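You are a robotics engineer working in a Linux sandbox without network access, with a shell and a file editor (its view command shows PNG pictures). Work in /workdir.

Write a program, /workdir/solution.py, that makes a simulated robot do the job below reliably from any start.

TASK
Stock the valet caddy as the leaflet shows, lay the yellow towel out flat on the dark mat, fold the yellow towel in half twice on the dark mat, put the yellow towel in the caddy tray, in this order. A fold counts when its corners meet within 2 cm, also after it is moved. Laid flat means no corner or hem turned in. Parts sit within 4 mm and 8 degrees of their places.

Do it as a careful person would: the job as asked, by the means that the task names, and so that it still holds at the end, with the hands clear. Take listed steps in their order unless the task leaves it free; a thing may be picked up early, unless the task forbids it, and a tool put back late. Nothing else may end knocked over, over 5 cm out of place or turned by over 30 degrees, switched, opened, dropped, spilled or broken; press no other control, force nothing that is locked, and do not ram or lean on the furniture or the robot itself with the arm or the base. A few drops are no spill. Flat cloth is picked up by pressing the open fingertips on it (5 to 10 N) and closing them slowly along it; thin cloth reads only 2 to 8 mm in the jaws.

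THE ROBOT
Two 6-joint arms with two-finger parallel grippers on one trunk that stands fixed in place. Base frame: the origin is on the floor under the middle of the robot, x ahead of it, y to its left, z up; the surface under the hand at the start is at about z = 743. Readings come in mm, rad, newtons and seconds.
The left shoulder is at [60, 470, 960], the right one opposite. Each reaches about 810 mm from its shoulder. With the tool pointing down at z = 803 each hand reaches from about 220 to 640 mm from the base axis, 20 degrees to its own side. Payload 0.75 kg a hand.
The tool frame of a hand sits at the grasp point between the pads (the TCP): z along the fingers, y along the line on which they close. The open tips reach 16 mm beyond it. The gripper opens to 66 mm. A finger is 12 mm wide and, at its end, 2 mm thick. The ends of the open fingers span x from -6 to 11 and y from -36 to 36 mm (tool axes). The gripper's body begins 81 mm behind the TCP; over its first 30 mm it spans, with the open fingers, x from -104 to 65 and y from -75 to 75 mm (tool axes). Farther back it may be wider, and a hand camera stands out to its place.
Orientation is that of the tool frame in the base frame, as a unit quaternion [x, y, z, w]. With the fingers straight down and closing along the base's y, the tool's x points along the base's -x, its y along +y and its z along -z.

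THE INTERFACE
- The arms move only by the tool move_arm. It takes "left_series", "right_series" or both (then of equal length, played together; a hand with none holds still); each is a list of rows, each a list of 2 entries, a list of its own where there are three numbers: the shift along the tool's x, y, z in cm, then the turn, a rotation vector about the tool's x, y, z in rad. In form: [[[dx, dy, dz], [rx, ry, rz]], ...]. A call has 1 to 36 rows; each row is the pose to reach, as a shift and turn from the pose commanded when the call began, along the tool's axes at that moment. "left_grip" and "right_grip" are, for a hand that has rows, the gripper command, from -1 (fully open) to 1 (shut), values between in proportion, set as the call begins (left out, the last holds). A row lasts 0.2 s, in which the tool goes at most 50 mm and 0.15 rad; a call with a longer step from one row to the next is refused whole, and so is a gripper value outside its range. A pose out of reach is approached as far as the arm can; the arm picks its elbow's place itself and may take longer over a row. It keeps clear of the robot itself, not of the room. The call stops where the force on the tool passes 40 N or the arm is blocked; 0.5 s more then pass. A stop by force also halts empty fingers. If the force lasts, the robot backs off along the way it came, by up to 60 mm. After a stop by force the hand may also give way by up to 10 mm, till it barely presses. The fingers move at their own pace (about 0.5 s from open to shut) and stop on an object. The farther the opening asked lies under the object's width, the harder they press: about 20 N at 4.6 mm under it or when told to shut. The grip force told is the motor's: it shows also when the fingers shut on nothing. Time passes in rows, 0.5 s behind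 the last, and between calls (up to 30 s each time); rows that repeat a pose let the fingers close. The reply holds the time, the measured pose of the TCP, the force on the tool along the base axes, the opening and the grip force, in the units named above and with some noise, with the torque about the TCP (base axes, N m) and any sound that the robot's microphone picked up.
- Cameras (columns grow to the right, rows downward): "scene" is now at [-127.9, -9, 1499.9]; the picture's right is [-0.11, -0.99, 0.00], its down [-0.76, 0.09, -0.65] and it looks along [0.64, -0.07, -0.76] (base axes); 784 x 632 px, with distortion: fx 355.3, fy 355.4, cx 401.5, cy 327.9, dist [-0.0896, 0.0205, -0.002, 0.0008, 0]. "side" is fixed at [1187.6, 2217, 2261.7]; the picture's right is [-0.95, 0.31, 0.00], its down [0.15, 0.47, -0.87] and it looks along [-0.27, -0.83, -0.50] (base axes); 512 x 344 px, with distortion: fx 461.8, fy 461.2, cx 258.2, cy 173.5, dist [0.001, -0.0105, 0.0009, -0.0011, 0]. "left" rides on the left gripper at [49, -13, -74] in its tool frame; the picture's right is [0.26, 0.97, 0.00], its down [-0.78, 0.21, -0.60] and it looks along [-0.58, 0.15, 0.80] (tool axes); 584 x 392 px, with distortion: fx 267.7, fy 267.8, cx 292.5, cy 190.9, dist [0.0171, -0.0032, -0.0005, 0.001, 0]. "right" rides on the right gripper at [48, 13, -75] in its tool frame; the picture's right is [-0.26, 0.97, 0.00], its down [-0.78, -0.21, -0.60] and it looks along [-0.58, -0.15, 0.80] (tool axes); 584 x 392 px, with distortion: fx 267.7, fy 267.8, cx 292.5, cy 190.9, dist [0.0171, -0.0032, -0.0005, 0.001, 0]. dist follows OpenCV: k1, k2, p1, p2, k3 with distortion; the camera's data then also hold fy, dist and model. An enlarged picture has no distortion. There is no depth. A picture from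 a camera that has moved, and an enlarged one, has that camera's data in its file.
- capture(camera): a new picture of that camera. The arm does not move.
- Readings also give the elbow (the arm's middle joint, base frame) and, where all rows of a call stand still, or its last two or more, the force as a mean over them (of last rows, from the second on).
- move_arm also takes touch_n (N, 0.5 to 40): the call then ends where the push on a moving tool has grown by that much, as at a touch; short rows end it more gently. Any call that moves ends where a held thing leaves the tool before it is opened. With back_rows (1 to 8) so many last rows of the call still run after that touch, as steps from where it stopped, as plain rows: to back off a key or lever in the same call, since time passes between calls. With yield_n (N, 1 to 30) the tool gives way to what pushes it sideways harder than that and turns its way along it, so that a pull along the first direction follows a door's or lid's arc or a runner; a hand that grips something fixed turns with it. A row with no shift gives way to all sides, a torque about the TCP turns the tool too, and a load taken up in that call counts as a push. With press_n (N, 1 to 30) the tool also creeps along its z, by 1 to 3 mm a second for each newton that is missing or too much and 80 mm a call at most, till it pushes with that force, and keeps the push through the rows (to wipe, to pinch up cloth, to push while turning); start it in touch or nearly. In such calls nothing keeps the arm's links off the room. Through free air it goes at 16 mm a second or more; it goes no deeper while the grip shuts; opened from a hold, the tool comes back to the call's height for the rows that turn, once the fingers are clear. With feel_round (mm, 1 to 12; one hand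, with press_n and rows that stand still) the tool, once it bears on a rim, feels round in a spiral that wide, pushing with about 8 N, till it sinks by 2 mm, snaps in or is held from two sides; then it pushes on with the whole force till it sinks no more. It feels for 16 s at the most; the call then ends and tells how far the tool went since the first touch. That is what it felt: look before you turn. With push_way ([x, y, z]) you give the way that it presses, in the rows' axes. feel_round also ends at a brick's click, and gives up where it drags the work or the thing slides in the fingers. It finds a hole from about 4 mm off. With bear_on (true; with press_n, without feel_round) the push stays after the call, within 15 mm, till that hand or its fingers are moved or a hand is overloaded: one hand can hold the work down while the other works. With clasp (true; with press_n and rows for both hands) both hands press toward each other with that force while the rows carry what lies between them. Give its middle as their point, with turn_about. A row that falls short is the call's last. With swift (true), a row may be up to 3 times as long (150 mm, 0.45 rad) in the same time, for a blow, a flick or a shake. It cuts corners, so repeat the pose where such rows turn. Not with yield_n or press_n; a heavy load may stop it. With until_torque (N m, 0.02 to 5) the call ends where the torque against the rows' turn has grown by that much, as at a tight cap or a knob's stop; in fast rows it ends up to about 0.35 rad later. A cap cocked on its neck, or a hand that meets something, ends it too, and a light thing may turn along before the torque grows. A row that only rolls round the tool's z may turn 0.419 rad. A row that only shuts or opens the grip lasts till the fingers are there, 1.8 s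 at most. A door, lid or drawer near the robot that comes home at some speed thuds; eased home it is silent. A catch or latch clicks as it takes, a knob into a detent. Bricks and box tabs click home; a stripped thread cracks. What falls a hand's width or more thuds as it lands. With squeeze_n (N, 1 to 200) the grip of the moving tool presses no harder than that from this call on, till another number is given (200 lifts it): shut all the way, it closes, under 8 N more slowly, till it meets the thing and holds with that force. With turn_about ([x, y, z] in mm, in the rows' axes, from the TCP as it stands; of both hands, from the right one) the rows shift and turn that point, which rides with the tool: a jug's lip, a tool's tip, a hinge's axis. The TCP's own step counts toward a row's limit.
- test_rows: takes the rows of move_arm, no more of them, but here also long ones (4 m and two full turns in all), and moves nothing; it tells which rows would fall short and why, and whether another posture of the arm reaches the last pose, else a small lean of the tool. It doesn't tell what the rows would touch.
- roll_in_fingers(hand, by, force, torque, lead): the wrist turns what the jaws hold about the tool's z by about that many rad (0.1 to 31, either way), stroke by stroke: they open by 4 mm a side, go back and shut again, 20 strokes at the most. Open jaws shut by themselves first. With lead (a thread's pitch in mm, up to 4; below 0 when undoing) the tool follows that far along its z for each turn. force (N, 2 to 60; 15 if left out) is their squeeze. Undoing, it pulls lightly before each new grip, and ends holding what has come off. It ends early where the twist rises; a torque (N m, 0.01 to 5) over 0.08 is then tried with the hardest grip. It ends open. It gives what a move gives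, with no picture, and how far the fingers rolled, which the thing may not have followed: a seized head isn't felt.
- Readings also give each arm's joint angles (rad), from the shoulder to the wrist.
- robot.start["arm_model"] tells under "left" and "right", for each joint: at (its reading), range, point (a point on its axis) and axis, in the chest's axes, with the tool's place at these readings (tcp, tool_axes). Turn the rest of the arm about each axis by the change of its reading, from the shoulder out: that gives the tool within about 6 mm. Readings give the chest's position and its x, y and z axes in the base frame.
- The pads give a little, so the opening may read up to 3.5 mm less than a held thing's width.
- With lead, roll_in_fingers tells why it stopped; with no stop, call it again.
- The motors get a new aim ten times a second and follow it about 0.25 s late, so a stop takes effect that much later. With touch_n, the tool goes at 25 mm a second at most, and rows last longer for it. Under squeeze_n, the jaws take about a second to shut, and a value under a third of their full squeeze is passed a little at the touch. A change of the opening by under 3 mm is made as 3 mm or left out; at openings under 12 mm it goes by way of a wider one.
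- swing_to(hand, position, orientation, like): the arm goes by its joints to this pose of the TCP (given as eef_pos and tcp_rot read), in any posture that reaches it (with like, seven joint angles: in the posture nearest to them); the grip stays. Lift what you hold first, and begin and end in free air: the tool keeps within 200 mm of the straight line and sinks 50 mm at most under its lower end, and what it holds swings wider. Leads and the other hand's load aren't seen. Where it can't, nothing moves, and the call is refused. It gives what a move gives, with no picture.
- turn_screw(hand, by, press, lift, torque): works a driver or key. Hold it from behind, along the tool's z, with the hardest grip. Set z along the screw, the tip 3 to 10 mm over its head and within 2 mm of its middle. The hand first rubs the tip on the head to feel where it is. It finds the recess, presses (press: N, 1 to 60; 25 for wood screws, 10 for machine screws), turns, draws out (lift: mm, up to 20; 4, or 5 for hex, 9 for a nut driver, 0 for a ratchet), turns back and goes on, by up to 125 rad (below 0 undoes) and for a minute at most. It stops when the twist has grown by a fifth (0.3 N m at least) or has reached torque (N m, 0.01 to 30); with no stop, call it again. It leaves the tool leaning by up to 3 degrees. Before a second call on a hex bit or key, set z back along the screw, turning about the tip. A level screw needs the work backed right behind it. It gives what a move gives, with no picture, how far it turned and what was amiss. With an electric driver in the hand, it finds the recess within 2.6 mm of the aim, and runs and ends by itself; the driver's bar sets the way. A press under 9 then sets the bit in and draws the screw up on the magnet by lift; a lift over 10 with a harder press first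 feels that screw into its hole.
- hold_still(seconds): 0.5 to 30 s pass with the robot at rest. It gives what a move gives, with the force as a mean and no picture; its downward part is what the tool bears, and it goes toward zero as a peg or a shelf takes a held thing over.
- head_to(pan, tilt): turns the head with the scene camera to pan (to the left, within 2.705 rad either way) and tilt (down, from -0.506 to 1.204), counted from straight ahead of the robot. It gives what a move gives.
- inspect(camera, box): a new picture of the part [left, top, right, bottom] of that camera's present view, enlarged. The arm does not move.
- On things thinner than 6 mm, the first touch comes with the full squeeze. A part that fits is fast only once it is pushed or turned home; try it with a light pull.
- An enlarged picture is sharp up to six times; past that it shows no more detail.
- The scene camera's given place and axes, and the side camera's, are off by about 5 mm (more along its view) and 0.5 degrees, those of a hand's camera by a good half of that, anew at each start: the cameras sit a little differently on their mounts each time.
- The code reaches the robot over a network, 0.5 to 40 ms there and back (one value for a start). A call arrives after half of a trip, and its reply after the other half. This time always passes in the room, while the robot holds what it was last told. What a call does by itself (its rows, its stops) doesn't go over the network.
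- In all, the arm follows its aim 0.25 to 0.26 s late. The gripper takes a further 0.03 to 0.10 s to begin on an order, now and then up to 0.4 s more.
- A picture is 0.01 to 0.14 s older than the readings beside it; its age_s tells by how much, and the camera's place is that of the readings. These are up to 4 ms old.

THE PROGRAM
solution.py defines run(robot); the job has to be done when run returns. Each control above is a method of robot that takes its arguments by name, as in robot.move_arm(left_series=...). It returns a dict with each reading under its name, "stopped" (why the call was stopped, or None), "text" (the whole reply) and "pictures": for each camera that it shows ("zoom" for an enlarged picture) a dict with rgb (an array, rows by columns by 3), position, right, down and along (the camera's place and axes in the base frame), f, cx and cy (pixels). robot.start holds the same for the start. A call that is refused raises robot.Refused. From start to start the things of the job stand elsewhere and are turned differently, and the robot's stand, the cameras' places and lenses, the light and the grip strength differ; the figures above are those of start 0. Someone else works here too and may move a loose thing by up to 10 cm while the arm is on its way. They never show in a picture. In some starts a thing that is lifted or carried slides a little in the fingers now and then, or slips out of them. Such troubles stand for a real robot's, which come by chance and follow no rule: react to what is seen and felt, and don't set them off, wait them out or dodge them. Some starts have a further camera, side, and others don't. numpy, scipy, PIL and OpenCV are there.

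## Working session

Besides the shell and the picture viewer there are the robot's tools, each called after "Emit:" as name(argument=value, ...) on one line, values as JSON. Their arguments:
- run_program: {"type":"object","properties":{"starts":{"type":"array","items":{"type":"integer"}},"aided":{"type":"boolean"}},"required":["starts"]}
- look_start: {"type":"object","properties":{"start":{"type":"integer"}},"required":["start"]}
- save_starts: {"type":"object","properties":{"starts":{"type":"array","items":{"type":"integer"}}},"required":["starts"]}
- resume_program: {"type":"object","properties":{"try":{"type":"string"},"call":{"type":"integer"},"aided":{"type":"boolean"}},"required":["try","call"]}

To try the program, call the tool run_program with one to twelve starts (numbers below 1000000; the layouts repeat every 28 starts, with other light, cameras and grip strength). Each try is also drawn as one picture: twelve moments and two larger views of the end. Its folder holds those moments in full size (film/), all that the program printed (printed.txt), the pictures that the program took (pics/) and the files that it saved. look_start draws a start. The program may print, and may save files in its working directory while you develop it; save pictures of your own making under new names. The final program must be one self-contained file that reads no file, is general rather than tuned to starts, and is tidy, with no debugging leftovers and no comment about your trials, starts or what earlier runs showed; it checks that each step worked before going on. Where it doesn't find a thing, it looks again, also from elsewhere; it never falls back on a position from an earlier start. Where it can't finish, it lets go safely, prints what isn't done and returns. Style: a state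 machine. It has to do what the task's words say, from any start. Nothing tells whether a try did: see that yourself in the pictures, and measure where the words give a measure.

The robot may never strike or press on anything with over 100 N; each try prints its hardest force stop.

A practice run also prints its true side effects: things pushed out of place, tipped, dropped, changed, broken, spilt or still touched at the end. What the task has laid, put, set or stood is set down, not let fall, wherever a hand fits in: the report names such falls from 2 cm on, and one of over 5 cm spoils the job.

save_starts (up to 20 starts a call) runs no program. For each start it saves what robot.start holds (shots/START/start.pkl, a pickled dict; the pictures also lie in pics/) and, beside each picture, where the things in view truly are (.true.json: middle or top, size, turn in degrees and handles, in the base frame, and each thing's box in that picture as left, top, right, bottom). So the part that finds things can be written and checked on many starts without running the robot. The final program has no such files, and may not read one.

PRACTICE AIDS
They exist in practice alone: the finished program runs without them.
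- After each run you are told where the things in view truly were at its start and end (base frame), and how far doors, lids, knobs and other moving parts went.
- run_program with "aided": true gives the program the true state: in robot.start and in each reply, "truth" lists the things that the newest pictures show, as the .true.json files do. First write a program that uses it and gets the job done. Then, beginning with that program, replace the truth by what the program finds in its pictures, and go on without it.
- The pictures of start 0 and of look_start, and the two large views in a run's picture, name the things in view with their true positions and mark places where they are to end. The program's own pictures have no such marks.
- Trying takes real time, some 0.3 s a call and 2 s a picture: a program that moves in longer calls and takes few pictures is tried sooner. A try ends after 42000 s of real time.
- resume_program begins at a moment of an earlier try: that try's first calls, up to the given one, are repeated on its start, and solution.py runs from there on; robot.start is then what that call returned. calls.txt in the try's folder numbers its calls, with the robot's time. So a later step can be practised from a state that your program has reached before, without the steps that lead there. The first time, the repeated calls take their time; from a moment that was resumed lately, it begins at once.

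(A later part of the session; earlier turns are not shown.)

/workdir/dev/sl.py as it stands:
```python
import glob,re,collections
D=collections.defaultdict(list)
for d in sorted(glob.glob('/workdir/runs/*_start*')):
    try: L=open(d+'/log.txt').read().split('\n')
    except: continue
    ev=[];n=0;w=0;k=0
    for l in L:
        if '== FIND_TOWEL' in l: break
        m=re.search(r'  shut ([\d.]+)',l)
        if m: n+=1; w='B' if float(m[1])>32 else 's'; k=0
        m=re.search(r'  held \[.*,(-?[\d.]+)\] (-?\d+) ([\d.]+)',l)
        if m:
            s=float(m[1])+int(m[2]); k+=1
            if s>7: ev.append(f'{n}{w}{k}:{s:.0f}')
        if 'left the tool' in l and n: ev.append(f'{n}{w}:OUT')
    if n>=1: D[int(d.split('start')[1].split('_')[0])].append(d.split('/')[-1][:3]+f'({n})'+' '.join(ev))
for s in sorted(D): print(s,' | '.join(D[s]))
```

Emit:
run_program(starts=[5,12,18,3,22,0,2,6,9,10,19,27], aided=true)

```text
start 5: the program ran to its end; ended at 1206 s after 737 calls; force stops 0; side effects: none; picture: runs/046_start5/film.png
truly, at the start (base frame, mm): valet caddy middle [531.0, -583.0, 760.0], turned -31.0 degrees; glass cleaner bottle middle [467.0, 308.0, 800.0], turned -119.0 degrees; wax bottle middle [324.0, 342.0, 800.0], turned -11.0 degrees; wheel cleaner bottle middle [360.0, 181.0, 800.0], turned 109.0 degrees; touch-up paint stick middle [394.0, 265.0, 782.0], turned -8.0 degrees; lacquer stick middle [330.0, 115.0, 782.0], turned 87.0 degrees; door seal stick middle [343.0, 266.0, 782.0], turned 169.0 degrees; lock oil stick middle [389.0, 118.0, 782.0], turned 159.0 degrees; yellow towel middle [602.0, 248.0, 759.0], its own corners [[578.0, 275.0, 741.0], [691.0, 199.0, 759.0], [647.0, 211.0, 779.0], [491.0,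 319.0, 748.0]], 28% lying open; dark mat top [485.0, -160.0, 743.0], turned -90.0 degrees; caddy tray top [501.0, -634.0, 744.0], turned -31.0 degrees
truly, at the end (base frame, mm): valet caddy middle [531.0, -583.0, 760.0], turned -31.0 degrees; glass cleaner bottle middle [536.0, -439.0, 808.0], turned 131.0 degrees; wax bottle middle [596.0, -472.0, 808.0], turned -114.0 degrees; wheel cleaner bottle middle [654.0, -508.0, 808.0], turned 165.0 degrees; touch-up paint stick middle [500.0, -486.0, 790.0], turned -84.0 degrees; door seal stick middle [589.0, -537.0, 790.0], turned 92.0 degrees; lock oil stick middle [631.0, -563.0, 790.0], turned 147.0 degrees; yellow towel middle [406.0, -136.0, 750.0], its own corners [[592.0, -51.0, 750.0], [420.0, -269.0, 744.0], [386.0, -254.0, 747.0], [295.0, 35.0, 757.0]], 62% lying open; dark mat top [485.0, -160.0, 743.0], turned -90.0 degrees; caddy tray top [501.0, -634.0, 744.0], turned -31.0 degrees
CHECK_STOCK the touch-up paint stick does not stand in its hole

start 12: the program ran to its end; ended at 1162 s after 697 calls; force stops 0; side effects: none; picture: runs/046_start12/film.png
truly, at the start (base frame, mm): valet caddy middle [402.0, -473.0, 760.0], turned -39.0 degrees; glass cleaner bottle middle [254.0, 250.0, 800.0], turned -56.0 degrees; wax bottle middle [371.0, 210.0, 800.0], turned -97.0 degrees; wheel cleaner bottle middle [263.0, 426.0, 800.0], turned 154.0 degrees; touch-up paint stick middle [235.0, 361.0, 782.0], turned 161.0 degrees; lacquer stick middle [261.0, 180.0, 782.0], turned 65.0 degrees; door seal stick middle [488.0, 434.0, 782.0], turned -55.0 degrees; lock oil stick middle [323.0, 308.0, 782.0], turned 12.0 degrees; yellow towel middle [526.0, 283.0, 758.0], its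 own corners [[506.0, 312.0, 742.0], [609.0, 226.0, 760.0], [596.0, 243.0, 778.0], [374.0, 334.0, 741.0]], 30% lying open; dark mat top [435.0, -60.0, 743.0], turned -90.0 degrees; caddy tray top [365.0, -519.0, 744.0], turned -39.0 degrees
truly, at the end (base frame, mm): valet caddy middle [402.0, -473.0, 760.0], turned -39.0 degrees; glass cleaner bottle middle [428.0, -332.0, 808.0], turned -153.0 degrees; wax bottle middle [481.0, -374.0, 808.0], turned 175.0 degrees; wheel cleaner bottle middle [534.0, -416.0, 808.0], turned 116.0 degrees; touch-up paint stick middle [385.0, -371.0, 790.0], turned 54.0 degrees; lacquer stick middle [425.0, -403.0, 790.0], turned 109.0 degrees; door seal stick middle [465.0, -434.0, 790.0], turned -124.0 degrees; lock oil stick middle [504.0, -466.0, 790.0], turned -30.0 degrees; yellow towel middle [400.0, -61.0, 750.0], its own corners [[519.0, 84.0, 744.0], [525.0, -207.0, 748.0], [379.0, -220.0, 744.0], [352.0, 60.0, 768.0]], 59% lying open; dark mat top [435.0, -60.0, 743.0], turned -90.0 degrees; caddy tray top [365.0, -519.0, 744.0], turned -39.0 degrees; valet leaflet middle [771.0, -256.0, 873.0], turned -99.0 degrees
TAKE_CORNERS the fingers did not catch the towel

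start 18: the program ran to its end; ended at 920 s after 570 calls; force stops 0; side effects: valet towel is still touched; picture: runs/046_start18/film.png
truly, at the start (base frame, mm): valet caddy middle [405.0, -509.0, 760.0], turned 16.0 degrees; glass cleaner bottle middle [340.0, 298.0, 800.0], turned -119.0 degrees; wax bottle middle [273.0, 396.0, 800.0], turned -74.0 degrees; wheel cleaner bottle middle [346.0, 190.0, 800.0], turned -106.0 degrees; touch-up paint stick middle [239.0, 298.0, 782.0], turned -157.0 degrees; lacquer stick middle [259.0, 143.0, 782.0], turned -65.0 degrees; door seal stick middle [369.0, 368.0, 782.0], turned 120.0 degrees; lock oil stick middle [288.0, 214.0, 782.0], turned -89.0 degrees; yellow towel middle [553.0, 281.0, 758.0], its own corners [[529.0, 307.0, 741.0], [634.0, 250.0, 741.0], [574.0, 187.0, 772.0], [420.0, 381.0, 741.0]], 37% lying open; dark mat top [435.0, -110.0, 743.0], turned -90.0 degrees; caddy tray top [421.0, -566.0, 744.0], turned 16.0 degrees
truly, at the end (base frame, mm): valet caddy middle [404.0, -509.0, 760.0], turned 16.0 degrees; glass cleaner bottle middle [303.0, -407.0, 808.0], turned 109.0 degrees; wax bottle middle [368.0, -386.0, 808.0], turned -121.0 degrees; wheel cleaner bottle middle [433.0, -368.0, 808.0], turned 26.0 degrees; touch-up paint stick middle [311.0, -465.0, 790.0], turned 149.0 degrees; lacquer stick middle [360.0, -451.0, 790.0], turned 42.0 degrees; door seal stick middle [409.0, -437.0, 790.0], turned 80.0 degrees; lock oil stick middle [458.0, -422.0, 790.0], turned -65.0 degrees; yellow towel middle [392.0, 2.0, 799.0], its own corners [[311.0, 108.0, 773.0], [462.0, -131.0, 754.0], [464.0, -123.0, 761.0], [478.0, 76.0, 915.0]], 35% lying open; dark mat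 top [435.0, -110.0, 743.0], turned -90.0 degrees; caddy tray top [421.0, -566.0, 744.0], turned 16.0 degrees
FOLD_AGAIN a move ended early: a hand fell short

start 3: the program ran to its end; ended at 1175 s after 864 calls; force stops 0; side effects: none; picture: runs/046_start3/film.png
truly, at the start (base frame, mm): valet caddy middle [388.0, -419.0, 760.0], turned -96.0 degrees; glass cleaner bottle middle [223.0, 265.0, 800.0], turned 141.0 degrees; wax bottle middle [310.0, 257.0, 800.0], turned -130.0 degrees; wheel cleaner bottle middle [218.0, 481.0, 800.0], turned -55.0 degrees; touch-up paint stick middle [288.0, 331.0, 782.0], turned -143.0 degrees; lacquer stick middle [192.0, 346.0, 782.0], turned 170.0 degrees; door seal stick middle [320.0, 520.0, 782.0], turned -83.0 degrees; lock oil stick middle [383.0, 431.0, 782.0], turned 105.0 degrees; yellow towel middle [491.0, 307.0, 760.0], its own corners [[504.0, 342.0, 741.0], [582.0, 278.0, 774.0], [580.0, 320.0, 769.0], [343.0, 269.0, 742.0]], 28% lying open; dark mat top [385.0, -10.0, 743.0], turned -90.0 degrees; caddy tray top [329.0, -413.0, 744.0], turned -96.0 degrees
truly, at the end (base frame, mm): valet caddy middle [388.0, -419.0, 760.0], turned -96.0 degrees; glass cleaner bottle middle [520.0, -364.0, 808.0], turned -42.0 degrees; wax bottle middle [514.0, -432.0, 808.0], turned 159.0 degrees; wheel cleaner bottle middle [507.0, -499.0, 808.0], turned -135.0 degrees; touch-up paint stick middle [464.0, -350.0, 790.0], turned 105.0 degrees; lacquer stick middle [459.0, -401.0, 790.0], turned -111.0 degrees; door seal stick middle [454.0, -451.0, 790.0], turned 135.0 degrees; lock oil stick middle [448.0, -501.0, 790.0], turned -14.0 degrees; yellow towel middle [362.0, 5.0, 763.0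], its own corners [[317.0, -16.0, 744.0], [369.0, 58.0, 744.0], [464.0, 64.0, 744.0], [443.0, -27.0, 747.0]], 18% lying open; dark mat top [385.0, -10.0, 743.0], turned -90.0 degrees; caddy tray top [329.0, -413.0, 744.0], turned -96.0 degrees
HAND_OVER the left hand does not reach [197. 346. 740.]
HAND_OVER the left hand does not reach [197. 346. 740.]
HAND_OVER the left hand does not reach [197. 346. 740.]
TAKE_SECOND the right hand does not reach the towel
DOUBLE the towel is not where it was laid
DOUBLE the towel is not where it was laid
DOUBLE the towel is not where it was laid

start 22: the program ran to its end; ended at 1166 s after 677 calls; force stops 0; side effects: none; picture: runs/046_start22/film.png
truly, at the start (base frame, mm): valet caddy middle [368.0, -381.0, 760.0], turned 96.0 degrees; glass cleaner bottle middle [381.0, 509.0, 800.0], turned -90.0 degrees; wax bottle middle [316.0, 302.0, 800.0], turned -78.0 degrees; wheel cleaner bottle middle [267.0, 369.0, 800.0], turned -158.0 degrees; touch-up paint stick middle [245.0, 478.0, 782.0], turned 22.0 degrees; lacquer stick middle [320.0, 549.0, 782.0], turned 67.0 degrees; door seal stick middle [235.0, 297.0, 782.0], turned -115.0 degrees; lock oil stick middle [242.0, 551.0, 782.0], turned 16.0 degrees; yellow towel middle [487.0, 389.0, 760.0], its own corners [[457.0, 408.0, 742.0], [575.0, 330.0, 754.0], [560.0, 341.0, 775.0], [354.0, 404.0, 742.0]], 23% lying open; dark mat top [385.0, 40.0, 743.0], turned -90.0 degrees; caddy tray top [427.0, -375.0, 744.0], turned 96.0 degrees; valet leaflet middle [733.0, -43.0, 873.0], turned -95.0 degrees
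truly, at the end (base frame, mm): valet caddy middle [368.0, -381.0, 760.0], turned 96.0 degrees; glass cleaner bottle middle [248.0, -463.0, 808.0], turned -95.0 degrees; wax bottle middle [242.0, -394.0, 808.0], turned -180.0 degrees; wheel cleaner bottle middle [234.0, -326.0, 808.0], turned 28.0 degrees; touch-up paint stick middle [307.0, -464.0, 790.0], turned -93.0 degrees; lacquer stick middle [303.0, -414.0, 790.0], turned -72.0 degrees; door seal stick middle [297.0, -362.0, 790.0], turned -54.0 degrees; lock oil stick middle [292.0, -312.0, 790.0], turned -86.0 degrees; yellow towel middle [426.0, -2.0, 761.0], its own corners [[310.0, 24.0, 744.0], [460.0, 22.0, 745.0], [455.0, 55.0, 744.0], [468.0, 33.0, 748.0]], 22% lying open; dark mat top [385.0, 40.0, 743.0], turned -90.0 degrees; caddy tray top [427.0, -375.0, 744.0], turned 96.0 degrees; valet leaflet middle [733.0, -43.0, 873.0], turned -95.0 degrees
DOUBLE the fingers did not catch the towel

start 0: the program ran to its end; ended at 985 s after 538 calls; force stops 0; side effects: none; picture: runs/046_start0/film.png
truly, at the start (base frame, mm): valet caddy middle [484.0, -532.0, 760.0], turned 27.0 degrees; glass cleaner bottle middle [378.0, 299.0, 800.0], turned 156.0 degrees; wax bottle middle [512.0, 391.0, 800.0], turned -160.0 degrees; wheel cleaner bottle middle [388.0, 218.0, 800.0], turned -94.0 degrees; touch-up paint stick middle [352.0, 128.0, 782.0], turned 45.0 degrees; lacquer stick middle [385.0, 359.0, 782.0], turned -57.0 degrees; door seal stick middle [309.0, 306.0, 782.0], turned 166.0 degrees; lock oil stick middle [405.0, 160.0, 782.0], turned -21.0 degrees; yellow towel middle [598.0, 225.0, 760.0], its own corners [[612.0, 260.0, 741.0], [672.0, 174.0,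 741.0], [700.0, 210.0, 757.0], [453.0, 243.0, 741.0]], 25% lying open; dark mat top [485.0, -110.0, 743.0], turned -90.0 degrees; caddy tray top [511.0, -585.0, 744.0], turned 27.0 degrees
truly, at the end (base frame, mm): valet caddy middle [484.0, -532.0, 760.0], turned 27.0 degrees; glass cleaner bottle middle [366.0, -450.0, 808.0], turned 6.0 degrees; wax bottle middle [425.0, -419.0, 808.0], turned 96.0 degrees; wheel cleaner bottle middle [487.0, -388.0, 808.0], turned -48.0 degrees; touch-up paint stick middle [385.0, -506.0, 790.0], turned 31.0 degrees; lacquer stick middle [430.0, -483.0, 790.0], turned 166.0 degrees; door seal stick middle [474.0, -460.0, 790.0], turned 161.0 degrees; lock oil stick middle [520.0, -436.0, 790.0], turned 21.0 degrees; yellow towel middle [338.0, -23.0, 761.0], its own corners [[456.0, -45.0, 744.0], [290.0, -13.0, 751.0], [331.0, -23.0, 752.0], [388.0, -30.0, 745.0]], 20% lying open; dark mat top [485.0, -110.0, 743.0], turned -90.0 degrees; caddy tray top [511.0, -585.0, 744.0], turned 27.0 degrees
DOUBLE the towel is not where it was laid
DOUBLE the fingers did not catch the towel
DOUBLE the right hand does not reach the towel
DOUBLE the fingers did not catch the towel
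DOUBLE the towel is not where it was laid
DOUBLE the towel is not where it was laid

start 2: the program ran to its end; ended at 1110 s after 691 calls; force stops 0; side effects: valet towel is still touched; picture: runs/046_start2/film.png
truly, at the start (base frame, mm): valet caddy middle [498.0, -536.0, 760.0], turned -1.0 degrees; glass cleaner bottle middle [447.0, 351.0, 800.0], turned -83.0 degrees; wax bottle middle [304.0, 390.0, 800.0], turned -60.0 degrees; wheel cleaner bottle middle [385.0, 222.0, 800.0], turned -67.0 degrees; touch-up paint stick middle [368.0, 289.0, 782.0], turned -71.0 degrees; lacquer stick middle [422.0, 135.0, 782.0], turned 79.0 degrees; door seal stick middle [315.0, 327.0, 782.0], turned -91.0 degrees; lock oil stick middle [297.0, 192.0, 782.0], turned -91.0 degrees; yellow towel middle [597.0, 261.0, 761.0], its own corners [[603.0, 282.0, 745.0], [673.0, 209.0, 753.0], [617.0, 219.0, 775.0], [480.0, 362.0, 741.0]], 27% lying open; dark mat top [485.0, -110.0, 743.0], turned -90.0 degrees; caddy tray top [496.0, -595.0, 744.0], turned -1.0 degrees
truly, at the end (base frame, mm): valet caddy middle [498.0, -536.0, 760.0], turned -1.0 degrees; wax bottle middle [499.0, -410.0, 808.0], turned -127.0 degrees; wheel cleaner bottle middle [568.0, -411.0, 808.0], turned -13.0 degrees; door seal stick middle [524.0, -469.0, 790.0], turned 94.0 degrees; lock oil stick middle [576.0, -469.0, 790.0], turned -68.0 degrees; yellow towel middle [430.0, 12.0, 765.0], its own corners [[362.0, 127.0, 741.0], [511.0, -127.0, 744.0], [514.0, -122.0, 749.0], [491.0, 69.0, 872.0]], 37% lying open; dark mat top [485.0, -110.0, 743.0], turned -90.0 degrees; caddy tray top [496.0, -595.0, 744.0], turned -1.0 degrees
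HAND_OVER a part is not in the fingers
FOLD_AGAIN the towel's other hem is not to be seen

start 6: the program ran to its end; ended at 1148 s after 722 calls; force stops 0; side effects: valet towel is still touched; picture: runs/046_start6/film.png
truly, at the start (base frame, mm): valet caddy middle [467.0, -399.0, 760.0], turned -69.0 degrees; glass cleaner bottle middle [425.0, 508.0, 800.0], turned -137.0 degrees; wax bottle middle [380.0, 303.0, 800.0], turned -114.0 degrees; wheel cleaner bottle middle [337.0, 534.0, 800.0], turned 111.0 degrees; touch-up paint stick middle [298.0, 329.0, 782.0], turned 84.0 degrees; lacquer stick middle [251.0, 454.0, 782.0], turned -164.0 degrees; door seal stick middle [250.0, 288.0, 782.0], turned 157.0 degrees; lock oil stick middle [332.0, 416.0, 782.0], turned 85.0 degrees; yellow towel middle [593.0, 409.0, 760.0], its own corners [[589.0, 421.0, 743.0], [666.0, 361.0, 750.0], [615.0, 404.0, 771.0], [452.0, 466.0, 741.0]], 27% lying open; dark mat top [435.0, 40.0, 743.0], turned -90.0 degrees; caddy tray top [411.0, -420.0, 744.0], turned -69.0 degrees; valet leaflet middle [758.0, -6.0, 873.0], turned -88.0 degrees
truly, at the end (base frame, mm): valet caddy middle [467.0, -399.0, 760.0], turned -69.0 degrees; glass cleaner bottle middle [561.0, -291.0, 808.0], turned -56.0 degrees; wax bottle middle [586.0, -354.0, 808.0], turned 159.0 degrees; wheel cleaner bottle middle [608.0, -418.0, 808.0], turned 43.0 degrees; touch-up paint stick middle [503.0, -304.0, 790.0], turned 30.0 degrees; lacquer stick middle [522.0, -352.0, 790.0], turned 89.0 degrees; door seal stick middle [539.0, -399.0, 790.0], turned -165.0 degrees; lock oil stick middle [556.0, -447.0, 790.0], turned 32.0 degrees; yellow towel middle [381.0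, -93.0, 770.0], its own corners [[460.0, 36.0, 751.0], [299.0, -182.0, 745.0], [455.0, -154.0, 872.0], [428.0, 4.0, 765.0]], 30% lying open; dark mat top [435.0, 40.0, 743.0], turned -90.0 degrees; caddy tray top [411.0, -420.0, 744.0], turned -69.0 degrees; valet leaflet middle [758.0, -6.0, 873.0], turned -88.0 degrees
SEAT_PART the door seal stick does not go into its hole
FOLD_AGAIN the towel's other hem is not to be seen

start 9: the program ran to its end; ended at 1177 s after 703 calls; force stops 0; side effects: none; picture: runs/046_start9/film.png
truly, at the start (base frame, mm): valet caddy middle [474.0, -373.0, 760.0], turned -56.0 degrees; glass cleaner bottle middle [313.0, 474.0, 800.0], turned -174.0 degrees; wax bottle middle [374.0, 313.0, 800.0], turned -97.0 degrees; wheel cleaner bottle middle [336.0, 559.0, 800.0], turned -101.0 degrees; touch-up paint stick middle [274.0, 347.0, 782.0], turned -16.0 degrees; lacquer stick middle [297.0, 295.0, 782.0], turned -86.0 degrees; door seal stick middle [486.0, 538.0, 782.0], turned -131.0 degrees; lock oil stick middle [337.0, 399.0, 782.0], turned 142.0 degrees; yellow towel middle [581.0, 369.0, 763.0], its own corners [[580.0, 399.0, 741.0], [660.0, 349.0, 741.0], [656.0, 371.0, 770.0], [440.0, 388.0, 743.0]], 24% lying open; dark mat top [435.0, 40.0, 743.0], turned -90.0 degrees; caddy tray top [425.0, -406.0, 744.0], turned -56.0 degrees
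truly, at the end (base frame, mm): valet caddy middle [474.0, -373.0, 760.0], turned -56.0 degrees; glass cleaner bottle middle [540.0, -245.0, 808.0], turned -26.0 degrees; wax bottle middle [578.0, -302.0, 808.0], turned -178.0 degrees; wheel cleaner bottle middle [618.0, -358.0, 808.0], turned -143.0 degrees; touch-up paint stick middle [487.0, -272.0, 790.0], turned -59.0 degrees; door seal stick middle [544.0, -356.0, 790.0], turned 93.0 degrees; lock oil stick middle [574.0, -398.0, 790.0], turned 68.0 degrees; yellow towel middle [456.0, 72.0, 745.0], its own corners [[302.0, 219.0, 751.0], [604.0, 229.0, 752.0], [611.0, -85.0, 744.0], [294.0, -75.0, 751.0]], 93% lying open; dark mat top [435.0, 40.0, 743.0], turned -90.0 degrees; caddy tray top [425.0, -406.0, 744.0], turned -56.0 degrees

start 10: the program ran to its end; ended at 831 s after 520 calls; force stops 0; side effects: valet towel is still touched; picture: runs/046_start10/film.png
truly, at the start (base frame, mm): valet caddy middle [502.0, -479.0, 760.0], turned -169.0 degrees; glass cleaner bottle middle [393.0, 438.0, 800.0], turned -73.0 degrees; wax bottle middle [359.0, 197.0, 800.0], turned -104.0 degrees; wheel cleaner bottle middle [327.0, 273.0, 800.0], turned -110.0 degrees; touch-up paint stick middle [303.0, 379.0, 782.0], turned -118.0 degrees; lacquer stick middle [279.0, 164.0, 782.0], turned 142.0 degrees; door seal stick middle [555.0, 165.0, 782.0], turned 46.0 degrees; lock oil stick middle [241.0, 288.0, 782.0], turned -48.0 degrees; yellow towel middle [543.0, 358.0, 758.0], its own corners [[552.0, 365.0, 742.0], [621.0, 284.0, 762.0], [581.0, 283.0, 757.0], [409.0, 425.0, 741.0]], 30% lying open; dark mat top [435.0, -60.0, 743.0], turned -90.0 degrees; caddy tray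 top [491.0, -421.0, 744.0], turned -169.0 degrees
truly, at the end (base frame, mm): valet caddy middle [502.0, -479.0, 760.0], turned -169.0 degrees; glass cleaner bottle middle [594.0, -591.0, 808.0], turned 31.0 degrees; wax bottle middle [525.0, -605.0, 808.0], turned 47.0 degrees; wheel cleaner bottle middle [459.0, -618.0, 808.0], turned 134.0 degrees; touch-up paint stick middle [591.0, -533.0, 790.0], turned 9.0 degrees; door seal stick middle [490.0, -552.0, 790.0], turned -95.0 degrees; lock oil stick middle [440.0, -560.0, 790.0], turned 171.0 degrees; yellow towel middle [443.0, -63.0, 745.0], its own corners [[597.0, 95.0, 744.0], [600.0, -224.0, 745.0], [292.0, -221.0, 744.0], [306.0, 88.0, 751.0]], 96% lying open; dark mat top [435.0, -60.0, 743.0], turned -90.0 degrees; caddy tray top [491.0, -421.0, 744.0], turned -169.0 degrees
FOLD_ONCE the fingers did not catch the towel

start 19: the program ran to its end; ended at 770 s after 397 calls; force stops 0; side effects: none; picture: runs/046_start19/film.png
truly, at the start (base frame, mm): valet caddy middle [394.0, -407.0, 760.0], turned 88.0 degrees; glass cleaner bottle middle [368.0, 267.0, 800.0], turned -125.0 degrees; wax bottle middle [517.0, 468.0, 800.0], turned -104.0 degrees; wheel cleaner bottle middle [398.0, 511.0, 800.0], turned -166.0 degrees; touch-up paint stick middle [316.0, 440.0, 782.0], turned 60.0 degrees; lacquer stick middle [269.0, 238.0, 782.0], turned -70.0 degrees; door seal stick middle [329.0, 363.0, 782.0], turned -35.0 degrees; lock oil stick middle [248.0, 300.0, 782.0], turned -169.0 degrees; yellow towel middle [554.0, 319.0, 761.0], its own corners [[557.0, 332.0, 741.0], [646.0, 289.0, 757.0], [552.0, 248.0, 761.0], [417.0, 368.0, 741.0]], 29% lying open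; dark mat top [435.0, -10.0, 743.0], turned -90.0 degrees; caddy tray top [453.0, -408.0, 744.0], turned 88.0 degrees
truly, at the end (base frame, mm): valet caddy middle [394.0, -407.0, 760.0], turned 88.0 degrees; glass cleaner bottle middle [213.0, 61.0, 761.0], turned 23.0 degrees; wax bottle middle [266.0, -403.0, 808.0], turned 157.0 degrees; wheel cleaner bottle middle [398.0, 511.0, 800.0], turned -166.0 degrees; touch-up paint stick middle [316.0, 440.0, 782.0], turned 60.0 degrees; lacquer stick middle [269.0, 238.0, 782.0], turned -70.0 degrees; door seal stick middle [329.0, 363.0, 782.0], turned -35.0 degrees; lock oil stick middle [248.0, 300.0, 782.0], turned -169.0 degrees; yellow towel middle [554.0, 319.0, 761.0], its own corners [[557.0, 332.0, 741.0], [646.0, 289.0, 757.0], [552.0, 248.0, 761.0], [417.0, 368.0, 741.0]], 29% lying open; dark mat top [435.0, -10.0, 743.0], turned -90.0 degrees; caddy tray top [453.0, -408.0, 744.0], turned 88.0 degrees
HAND_OVER a part is not in the fingers
HAND_OVER a part is not in the fingers
SEAT_PART the glass cleaner bottle is not where it was
SEAT_PART the glass cleaner bottle is not where it was
HAND_OVER the glass cleaner bottle is not where it was
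SEAT_PART the glass cleaner bottle is not where it was
HAND_OVER the glass cleaner bottle is not where it was
HAND_OVER the glass cleaner bottle is not where it was
HAND_OVER the glass cleaner bottle is not where it was

start 27: the program ran to its end; ended at 1073 s after 665 calls; force stops 0; side effects: none; picture: runs/046_start27/film.png
truly, at the start (base frame, mm): valet caddy middle [501.0, -549.0, 760.0], turned 26.0 degrees; glass cleaner bottle middle [344.0, 392.0, 800.0], turned 85.0 degrees; wax bottle middle [251.0, 396.0, 800.0], turned -32.0 degrees; wheel cleaner bottle middle [316.0, 271.0, 800.0], turned -111.0 degrees; touch-up paint stick middle [402.0, 379.0, 782.0], turned 38.0 degrees; lacquer stick middle [308.0, 162.0, 782.0], turned 7.0 degrees; door seal stick middle [389.0, 140.0, 782.0], turned 107.0 degrees; lock oil stick middle [245.0, 214.0, 782.0], turned 172.0 degrees; yellow towel middle [501.0, 238.0, 758.0], its own corners [[481.0, 268.0, 742.0], [577.0, 173.0, 762.0], [555.0, 165.0, 769.0], [373.0, 314.0, 741.0]], 31% lying open; dark mat top [435.0, -110.0, 743.0], turned -90.0 degrees; caddy tray top [527.0, -602.0, 744.0], turned 26.0 degrees
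truly, at the end (base frame, mm): valet caddy middle [501.0, -549.0, 760.0], turned 26.0 degrees; glass cleaner bottle middle [384.0, -465.0, 808.0], turned -26.0 degrees; wax bottle middle [444.0, -435.0, 808.0], turned -134.0 degrees; wheel cleaner bottle middle [507.0, -406.0, 808.0], turned 11.0 degrees; touch-up paint stick middle [402.0, -520.0, 790.0], turned -1.0 degrees; lacquer stick middle [449.0, -499.0, 790.0], turned 45.0 degrees; door seal stick middle [494.0, -477.0, 790.0], turned -65.0 degrees; lock oil stick middle [539.0, -454.0, 790.0], turned -119.0 degrees; yellow towel middle [490.0, -595.0, 769.0], its own corners [[628.0, -601.0, 753.0], [426.0, -489.0, 795.0], [417.0, -482.0, 797.0], [638.0, -623.0, 765.0]], 26% lying open; dark mat top [435.0, -110.0, 743.0], turned -90.0 degrees; caddy tray top [527.0, -602.0, 744.0], turned 26.0 degrees
```

```bash
cd /workdir; python3 dev/tl.py 046; python3 dev/sl.py | grep -o "^[0-9]* \|046.*" | tr '\n' ' '
```

```text
===== 0 [482.8,-109.2]
353:FIND_TOWEL open 0.25 top 803 z[741,741,757,741] 360:DRAW_OUT 373:DOUBLE TROUBLE the towel is not where it was laid 
382:FIND_TOWEL open 0.19 top 805 z[744,776,748,744] 385:DRAW_OUT 400:DOUBLE TROUBLE the fingers did not catch the towel 
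418:FIND_TOWEL open 0.31 top 798 z[741,745,741,744] 423:DRAW_OUT 436:DOUBLE TROUBLE the right hand does not reach the towel 
445:FIND_TOWEL open 0.21 top 795 z[744,746,744,744] 450:DRAW_OUT 464:DOUBLE TROUBLE the fingers did not catch the towel 
482:FIND_TOWEL open 0.19 top 795 z[744,744,744,753] 487:DRAW_OUT 500:DOUBLE TROUBLE the towel is not where it was laid 
509:FIND_TOWEL open 0.26 top 799 z[752,750,744,744] 515:DRAW_OUT 529:DOUBLE TROUBLE the towel is not where it was laid 
538:FIND_TOWEL
===== 2 [487.4,-111.0]
401:FIND_TOWEL open 0.27 top 811 z[745,753,775,741] 406:DRAW_OUT 419:DOUBLE 446:TAKE_SECOND 459:SPREAD 
476:FIND_TOWEL open 0.94 top 760 z[744,744,752,744] M0 [5.3,0.3,-44.5,-1.5] rag 13.61 area 0.97 484:TAKE_CORNERS 503:SPREAD 
522:FIND_TOWEL open 0.96 top 760 z[744,744,747,744] M-0.07 [6.8,-15.2,-16.4,5.5] rag 22.86 area 1.01 528:SMOOTH 
566:FIND_TOWEL open 0.95 top 762 z[744,744,744,744] M-0.08 [7.2,-17.5,-18.3,7.2] rag 23.28 area 0.99 M-0.08 [7.2,-17.5,-18.3,7.2] rag 23.28 area 0.99 
571:FOLD_ONCE VARIANT 33 grasp 19 brush 0 FOLD rough [313,316,25,10,302,304] M0 [-3.65,1.99,1.32,1.25] rag 6.84 area 0.53 M0 [-3.3,2.47,1.45,-2.3] rag 5.08 area 0.53 FOLD1 [314,315,17,14,305,306] 
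667:FOLD_AGAIN VARIANT 33 grasp 19 brush 0 TROUBLE the towel's other hem is not to be seen
===== 3 [388.1,-10.2]
633:FIND_TOWEL open 0.28 top 800 z[741,774,769,742] 638:DRAW_OUT 651:DOUBLE 680:TAKE_SECOND TROUBLE the right hand does not reach the towel 
689:FIND_TOWEL open 0.26 top 785 z[758,744,744,752] M-0.08 [-86.2,-254.4,-80.5,-110] rag 30.72 area 0.27 692:DRAW_OUT 704:DOUBLE TROUBLE the towel is not where it was laid 
713:FIND_TOWEL open 0.19 top 784 z[746,762,744,754] M-0.18 [-206.3,-210.4,-84.9,-167.1] rag 24.41 area 0.20 716:DRAW_OUT 730:DOUBLE TROUBLE the towel is not where it was laid 
739:FIND_TOWEL open 0.20 top 808 z[747,745,753,744] M0.14 [-203.7,-189.6,-77.9,-177.5] rag 23.61 area 0.21 744:DRAW_OUT 758:DOUBLE TROUBLE the towel is not where it was laid 
767:FIND_TOWEL open 0.30 top 793 z[744,746,755,750] 772:DRAW_OUT 786:DOUBLE 815:TAKE_SECOND 827:SPREAD 
843:FIND_TOWEL open 0.80 top 761 z[750,744,744,746] M0.04 [-56.6,-44.6,-3.6,18.7] rag 48.27 area 0.84 851:DRAW_OUT 
864:FIND_TOWEL
===== 5 [478.9,-160.2]
423:FIND_TOWEL open 0.29 top 792 z[741,759,779,741] 428:DRAW_OUT 441:DOUBLE 471:TAKE_SECOND 485:SPREAD 
502:FIND_TOWEL open 0.90 top 761 z[751,744,746,751] 510:TAKE_CORNERS 529:SPREAD 
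550:FIND_TOWEL open 0.90 top 759 z[750,744,744,748] M-0.04 [10.7,8.6,-63.3,-5] rag 14.97 area 0.94 558:TAKE_CORNERS 577:SPREAD 
596:FIND_TOWEL open 0.87 top 763 z[751,744,744,746] M-0.16 [-15.5,5.4,-69.5,-5.6] rag 8.41 area 0.91 604:TAKE_CORNERS 623:SPREAD 
642:FIND_TOWEL open 0.83 top 764 z[751,744,744,745] M-0.18 [-7.4,-10.8,-86.8,17.6] rag 30.05 area 0.87 650:TAKE_CORNERS 670:SPREAD 
690:FIND_TOWEL open 0.72 top 767 z[751,744,744,744] 698:TAKE_CORNERS 718:SPREAD 
737:FIND_TOWEL
===== 6 [435.4,41.9]
453:FIND_TOWEL open 0.27 top 814 z[743,750,771,741] 458:DRAW_OUT 471:DOUBLE 502:TAKE_SECOND 515:SPREAD 
533:FIND_TOWEL open 0.96 top 758 z[757,745,744,744] M-0.02 [-9.2,4.8,-11.3,-14.9] rag 8.58 area 1 M-0.02 [-9.2,4.8,-11.3,-14.9] rag 8.58 area 1 549:SMOOTH 
587:FIND_TOWEL open 0.97 top 757 z[757,745,744,744] M-0.03 [-7.3,-2.1,-11,-10.6] rag 7.35 area 0.99 M-0.03 [-7.3,-2.1,-11,-10.6] rag 7.35 area 0.99 
599:FOLD_ONCE VARIANT 8 grasp 19 brush 0 FOLD rough [312,307,27,44,305,296] M-0.05 [-14.2,1.7,-16,-2.3] rag 8.61 area 0.48 M-0.05 [-15.2,-0.4,-14.3,-8.7] rag 4.78 area 0.48 FOLD1 [312,305,42,25,302,295] 
697:FOLD_AGAIN VARIANT 8 grasp 19 brush 0 TROUBLE the towel's other hem is not to be seen
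===== 9 [431.2,37.0]
357:FIND_TOWEL open 0.24 top 805 z[741,741,770,743] 364:DRAW_OUT 377:DOUBLE 405:TAKE_SECOND 419:SPREAD 
438:FIND_TOWEL open 0.90 top 766 z[750,749,744,745] M0.05 [-20.7,-10,-28.4,-3.4] rag 12.87 area 0.95 M0.05 [-20.7,-10,-28.4,-3.4] rag 12.87 area 0.95 450:SMOOTH 
488:FIND_TOWEL open 0.90 top 762 z[749,749,744,750] M0.04 [-25.5,-19.9,-20.4,2.4] rag 7.93 area 0.94 M0.04 [-25.5,-19.9,-20.4,2.4] rag 7.93 area 0.94 500:TAKE_CORNERS 519:SPREAD 
536:FIND_TOWEL open 0.86 top 768 z[750,749,744,744] M0.07 [-67.3,1,-25.1,-0.5] rag 17.93 area 0.90 544:TAKE_CORNERS 563:SPREAD 
582:FIND_TOWEL open 0.83 top 762 z[750,749,744,749] 590:DRAW_OUT 603:DOUBLE 630:TAKE_SECOND 644:SPREAD 
661:FIND_TOWEL open 0.92 top 761 z[753,752,744,750] M0.04 [-39.4,4.4,0.6,-2.7] rag 12.24 area 0.97 669:TAKE_CORNERS 689:SPREAD 
703:FIND_TOWEL
===== 10 [437.6,-57.4]
369:FIND_TOWEL open 0.30 top 798 z[742,762,757,741] 374:DRAW_OUT 387:DOUBLE 416:TAKE_SECOND 429:SPREAD 
448:FIND_TOWEL open 0.99 top 757 z[744,745,744,745] M-0 [-0.9,3.1,-16,-3.2] rag 3.88 area 1.02 456:SMOOTH 
494:FIND_TOWEL open 0.99 top 755 z[744,745,744,744] M-0.01 [-4.7,-2.7,-10.9,-0.1] rag 6.14 area 1.02 M-0.01 [-4.7,-2.7,-10.9,-0.1] rag 6.14 area 1.02 
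501:FOLD_ONCE VARIANT 5 grasp 19 brush 1 TROUBLE the fingers did not catch the towel
===== 12 [435.4,-58.6]
359:FIND_TOWEL open 0.30 top 789 z[742,760,778,741] 366:DRAW_OUT 379:DOUBLE 407:TAKE_SECOND 420:SPREAD 
438:FIND_TOWEL open 0.93 top 756 z[744,744,744,745] M-0 [3.2,0.2,-39,-0.5] rag 7.27 area 0.98 446:TAKE_CORNERS 466:SPREAD 
484:FIND_TOWEL open 0.91 top 767 z[744,744,744,744] M-0.06 [3.9,8.8,-57.9,-1] rag 9.39 area 0.96 492:TAKE_CORNERS TROUBLE the fingers did not catch the towel 
516:FIND_TOWEL open 0.29 top 794 z[744,744,751,744] M0.06 [-63.6,-151.3,-109,-187.9] rag 39.76 area 0.30 522:DRAW_OUT 537:DOUBLE 566:TAKE_SECOND 579:SPREAD 
599:FIND_TOWEL open 0.81 top 767 z[744,748,744,744] M0.02 [-67.1,1.4,-57.1,-1.1] rag 14.01 area 0.85 611:TAKE_CORNERS 632:SPREAD 
652:FIND_TOWEL open 0.75 top 768 z[744,747,744,744] M0.02 [-94.9,7.4,-62.2,-4.4] rag 11.60 area 0.79 660:TAKE_CORNERS 680:SPREAD 
697:FIND_TOWEL
===== 18 [435.0,-113.6]
361:FIND_TOWEL open 0.37 top 805 z[741,741,772,741] 366:DRAW_OUT 379:DOUBLE 407:TAKE_SECOND 420:SPREAD 
441:FIND_TOWEL open 0.97 top 755 z[746,755,744,744] M-0.01 [-6.8,6.4,-8.2,-2.9] rag 10.10 area 1.03 M-0.01 [-6.8,6.4,-8.2,-2.9] rag 10.10 area 1.03 M-0.01 [-6.8,6.4,-8.2,-2.9] rag 10.10 area 1.03 
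453:FOLD_ONCE VARIANT 0 grasp 19 brush 0 FOLD rough [306,300,10,17,309,303] M-0.04 [3.5,7.2,-8.8,3.8] rag 10.27 area 0.53 M-0.04 [1.2,6.6,-3.7,-1.9] rag 12.41 area 0.53 FOLD1 [306,301,10,14,305,300] 
548:FOLD_AGAIN VARIANT 0 grasp 19 brush 0 TROUBLE a move ended early: a hand fell short
===== 22 [386.9,43.4]
352:FIND_TOWEL open 0.23 top 794 z[742,754,775,742] 357:DRAW_OUT 370:DOUBLE 399:TAKE_SECOND 412:SPREAD 
429:FIND_TOWEL open 0.88 top 769 z[745,745,744,746] M0.03 [-31.8,-11.2,-48,-2.3] rag 27.18 area 0.92 441:TAKE_CORNERS 460:SPREAD 
480:FIND_TOWEL open 0.89 top 764 z[744,744,744,746] M-0.07 [-25.5,2.2,-47.4,-0.6] rag 13.19 area 0.93 492:TAKE_CORNERS 512:SPREAD 
532:FIND_TOWEL open 0.86 top 762 z[745,744,744,745] M-0.11 [-20.8,6.6,-72.2,-3.4] rag 12.38 area 0.90 544:TAKE_CORNERS 564:SPREAD 
582:FIND_TOWEL open 0.77 top 760 z[745,744,745,744] M-0.07 [-48.3,4.7,-95.5,0] rag 14.24 area 0.81 594:TAKE_CORNERS 615:SPREAD 
635:FIND_TOWEL open 0.66 top 768 z[745,744,745,744] 644:DRAW_OUT 658:DOUBLE TROUBLE the fingers did not catch the towel 
677:FIND_TOWEL
===== 27 [443.9,-110.5]
339:FIND_TOWEL open 0.31 top 801 z[742,762,769,741] 344:DRAW_OUT 357:DOUBLE 387:TAKE_SECOND 401:SPREAD 
417:FIND_TOWEL open 0.93 top 760 z[751,744,744,744] M0.04 [-19.1,1.9,-15.7,-9] rag 13.88 area 0.98 M0.04 [-19.1,1.9,-15.7,-9] rag 13.88 area 0.98 425:SMOOTH 
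463:FIND_TOWEL open 0.93 top 760 z[751,744,744,744] M0.02 [-20.5,-3.5,-11.2,-5.9] rag 10.80 area 0.98 M0.02 [-20.5,-3.5,-11.2,-5.9] rag 10.80 area 0.98 
470:FOLD_ONCE VARIANT 34 grasp 27 brush 0 FOLD rough [304,306,19,21,300,300] M0.03 [-4.1,3.3,-0,-8.8] rag 6.25 area 0.52 M0.03 [-3.8,1.1,-0.4,-9.1] rag 5.08 area 0.52 FOLD1 [305,306,13,13,299,299] 
568:FOLD_AGAIN VARIANT 34 grasp 27 brush 0 FOLD rough [42,41,4,10,40,39] M0.11 [-1.9,-12.8,-1.3,-5.6] rag 7.77 area 0.26 M0.11 [0.1,-15.8,-0.5,-8.1] rag 4.53 area 0.25 FOLD2 [23,26,11,10,17,19] 
633:STOW VARIANT stow 0 FOLD held [12,14,10,4,22,24] FOLD hung [278,291,13,20,290,302] FOLD in [242,254,13,12,245,257] TRAY [[84.7,-41],[-46.8,148.8],[-51.8,159.1],[84,-65.2]] [235,246,27,12,253,264] M-0.75 [87.6,-78.7,65.8,-21.2] rag 21.26 area 0.27
0  046(14) 1  2  046(15)5B1:27 7s1:19 7s:OUT 9s1:21 3  046(14)1B2:8 6B1:31 4  5  046(15)6B1:24 15s1:19 6  046(15) 7  8  9  046(14) 10  046(14)2B1:27 11  12  046(14)2B1:28 13  14  15  16  17  18  046(14) 19  046(4)1B1:28 1B:OUT 4B:OUT 20  21  22  046(14)9s2:11 23  24  25  26  27  046(14) 
```

```bash
cd /workdir/dev; cat vout.py; python3 vout.py 46 6 300 5,12,22,9 3,4,5,6,7,8
```

```text
from lib import *
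def ortho(views,low,n,z=744.5):
    g=at(plan_grid(low,low+n,1.0),z); tot=np.zeros(g.shape); W=np.zeros(g.shape[:2])
    for v in views:
        r=g-v.origin; st=-unit(r)[...,2]; w=v.sees(g)*(st>0.6)*(400*st/length(r))**12
        tot+=w[...,None]*v.sample(v.rgb,g); W+=w
    return (tot/(W[...,None]+1e-30)).astype(np.uint8)
def draw(views,around,tr=None,n=520,marks=True):
    o=Outline(views,np.array(around,float)); 
    c=(o.border.min(0)+o.border.max(0))/2 if len(o.border) else np.array(around[:2],float)
    low=np.round(c)-n//2; im=np.ascontiguousarray(ortho(views,low,n)[::-1,::-1])
    px=lambda p:(int(round(n-1-(p[1]-low[1]))),int(round(n-1-(p[0]-low[0]))))
    if marks and len(o.border):
        for p in o.border[::4]: cv2.circle(im,px(p),0,(255,0,0),-1)
        for k in o.corners()[:6]:
            for w,r in zip(k.ways,k.runs): cv2.line(im,px(k.point),px(k.point+w*20),(0,0,255),1)
            cv2.putText(im,'%.1f'%k.flaw,px(k.point-k.inward*22+[-5,12]),0,0.5,(0,255,255),1,cv2.LINE_AA)
    if tr is not None:
        for i,p in enumerate(tr['yellow towel']['own_corners']): cv2.circle(im,px(p),4,(255,0,255),1); cv2.putText(im,'%d:%d'%(i,p[2]-743),px(np.array(p)+[8,-8,0]),0,0.4,(255,255,255),1,cv2.LINE_AA)
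    return im,o
if __name__=='__main__':
    n=int(sys.argv[1]); cols=int(sys.argv[2]); sz=int(sys.argv[3]); sel=sys.argv[4].split(',') if len(sys.argv)>4 and sys.argv[4]!='all' else None; which=list(map(int,sys.argv[5].split(','))) if len(sys.argv)>5 else None
    ims=[];lab=[]
    for r in runs(n):
        s=r.split('start')[-1]
        if sel and s not in sel: continue
        ks=kept(r,'scan')
        for i,k in enumerate(ks):
            if which and i not in which and i-len(ks) not in which: continue
            im,o=draw(k['obj'],k['around'],k['truth'] if 'yellow towel' in k['truth'] else None); ims.append(im); lab.append(f"{s} #{i} n{k['n']} v{len(k['obj'])} a{o.area/SIDE**2:.2f}")
    grid(ims,cols,'/workdir/view/a.png',size=(sz,sz),labels=lab)
```

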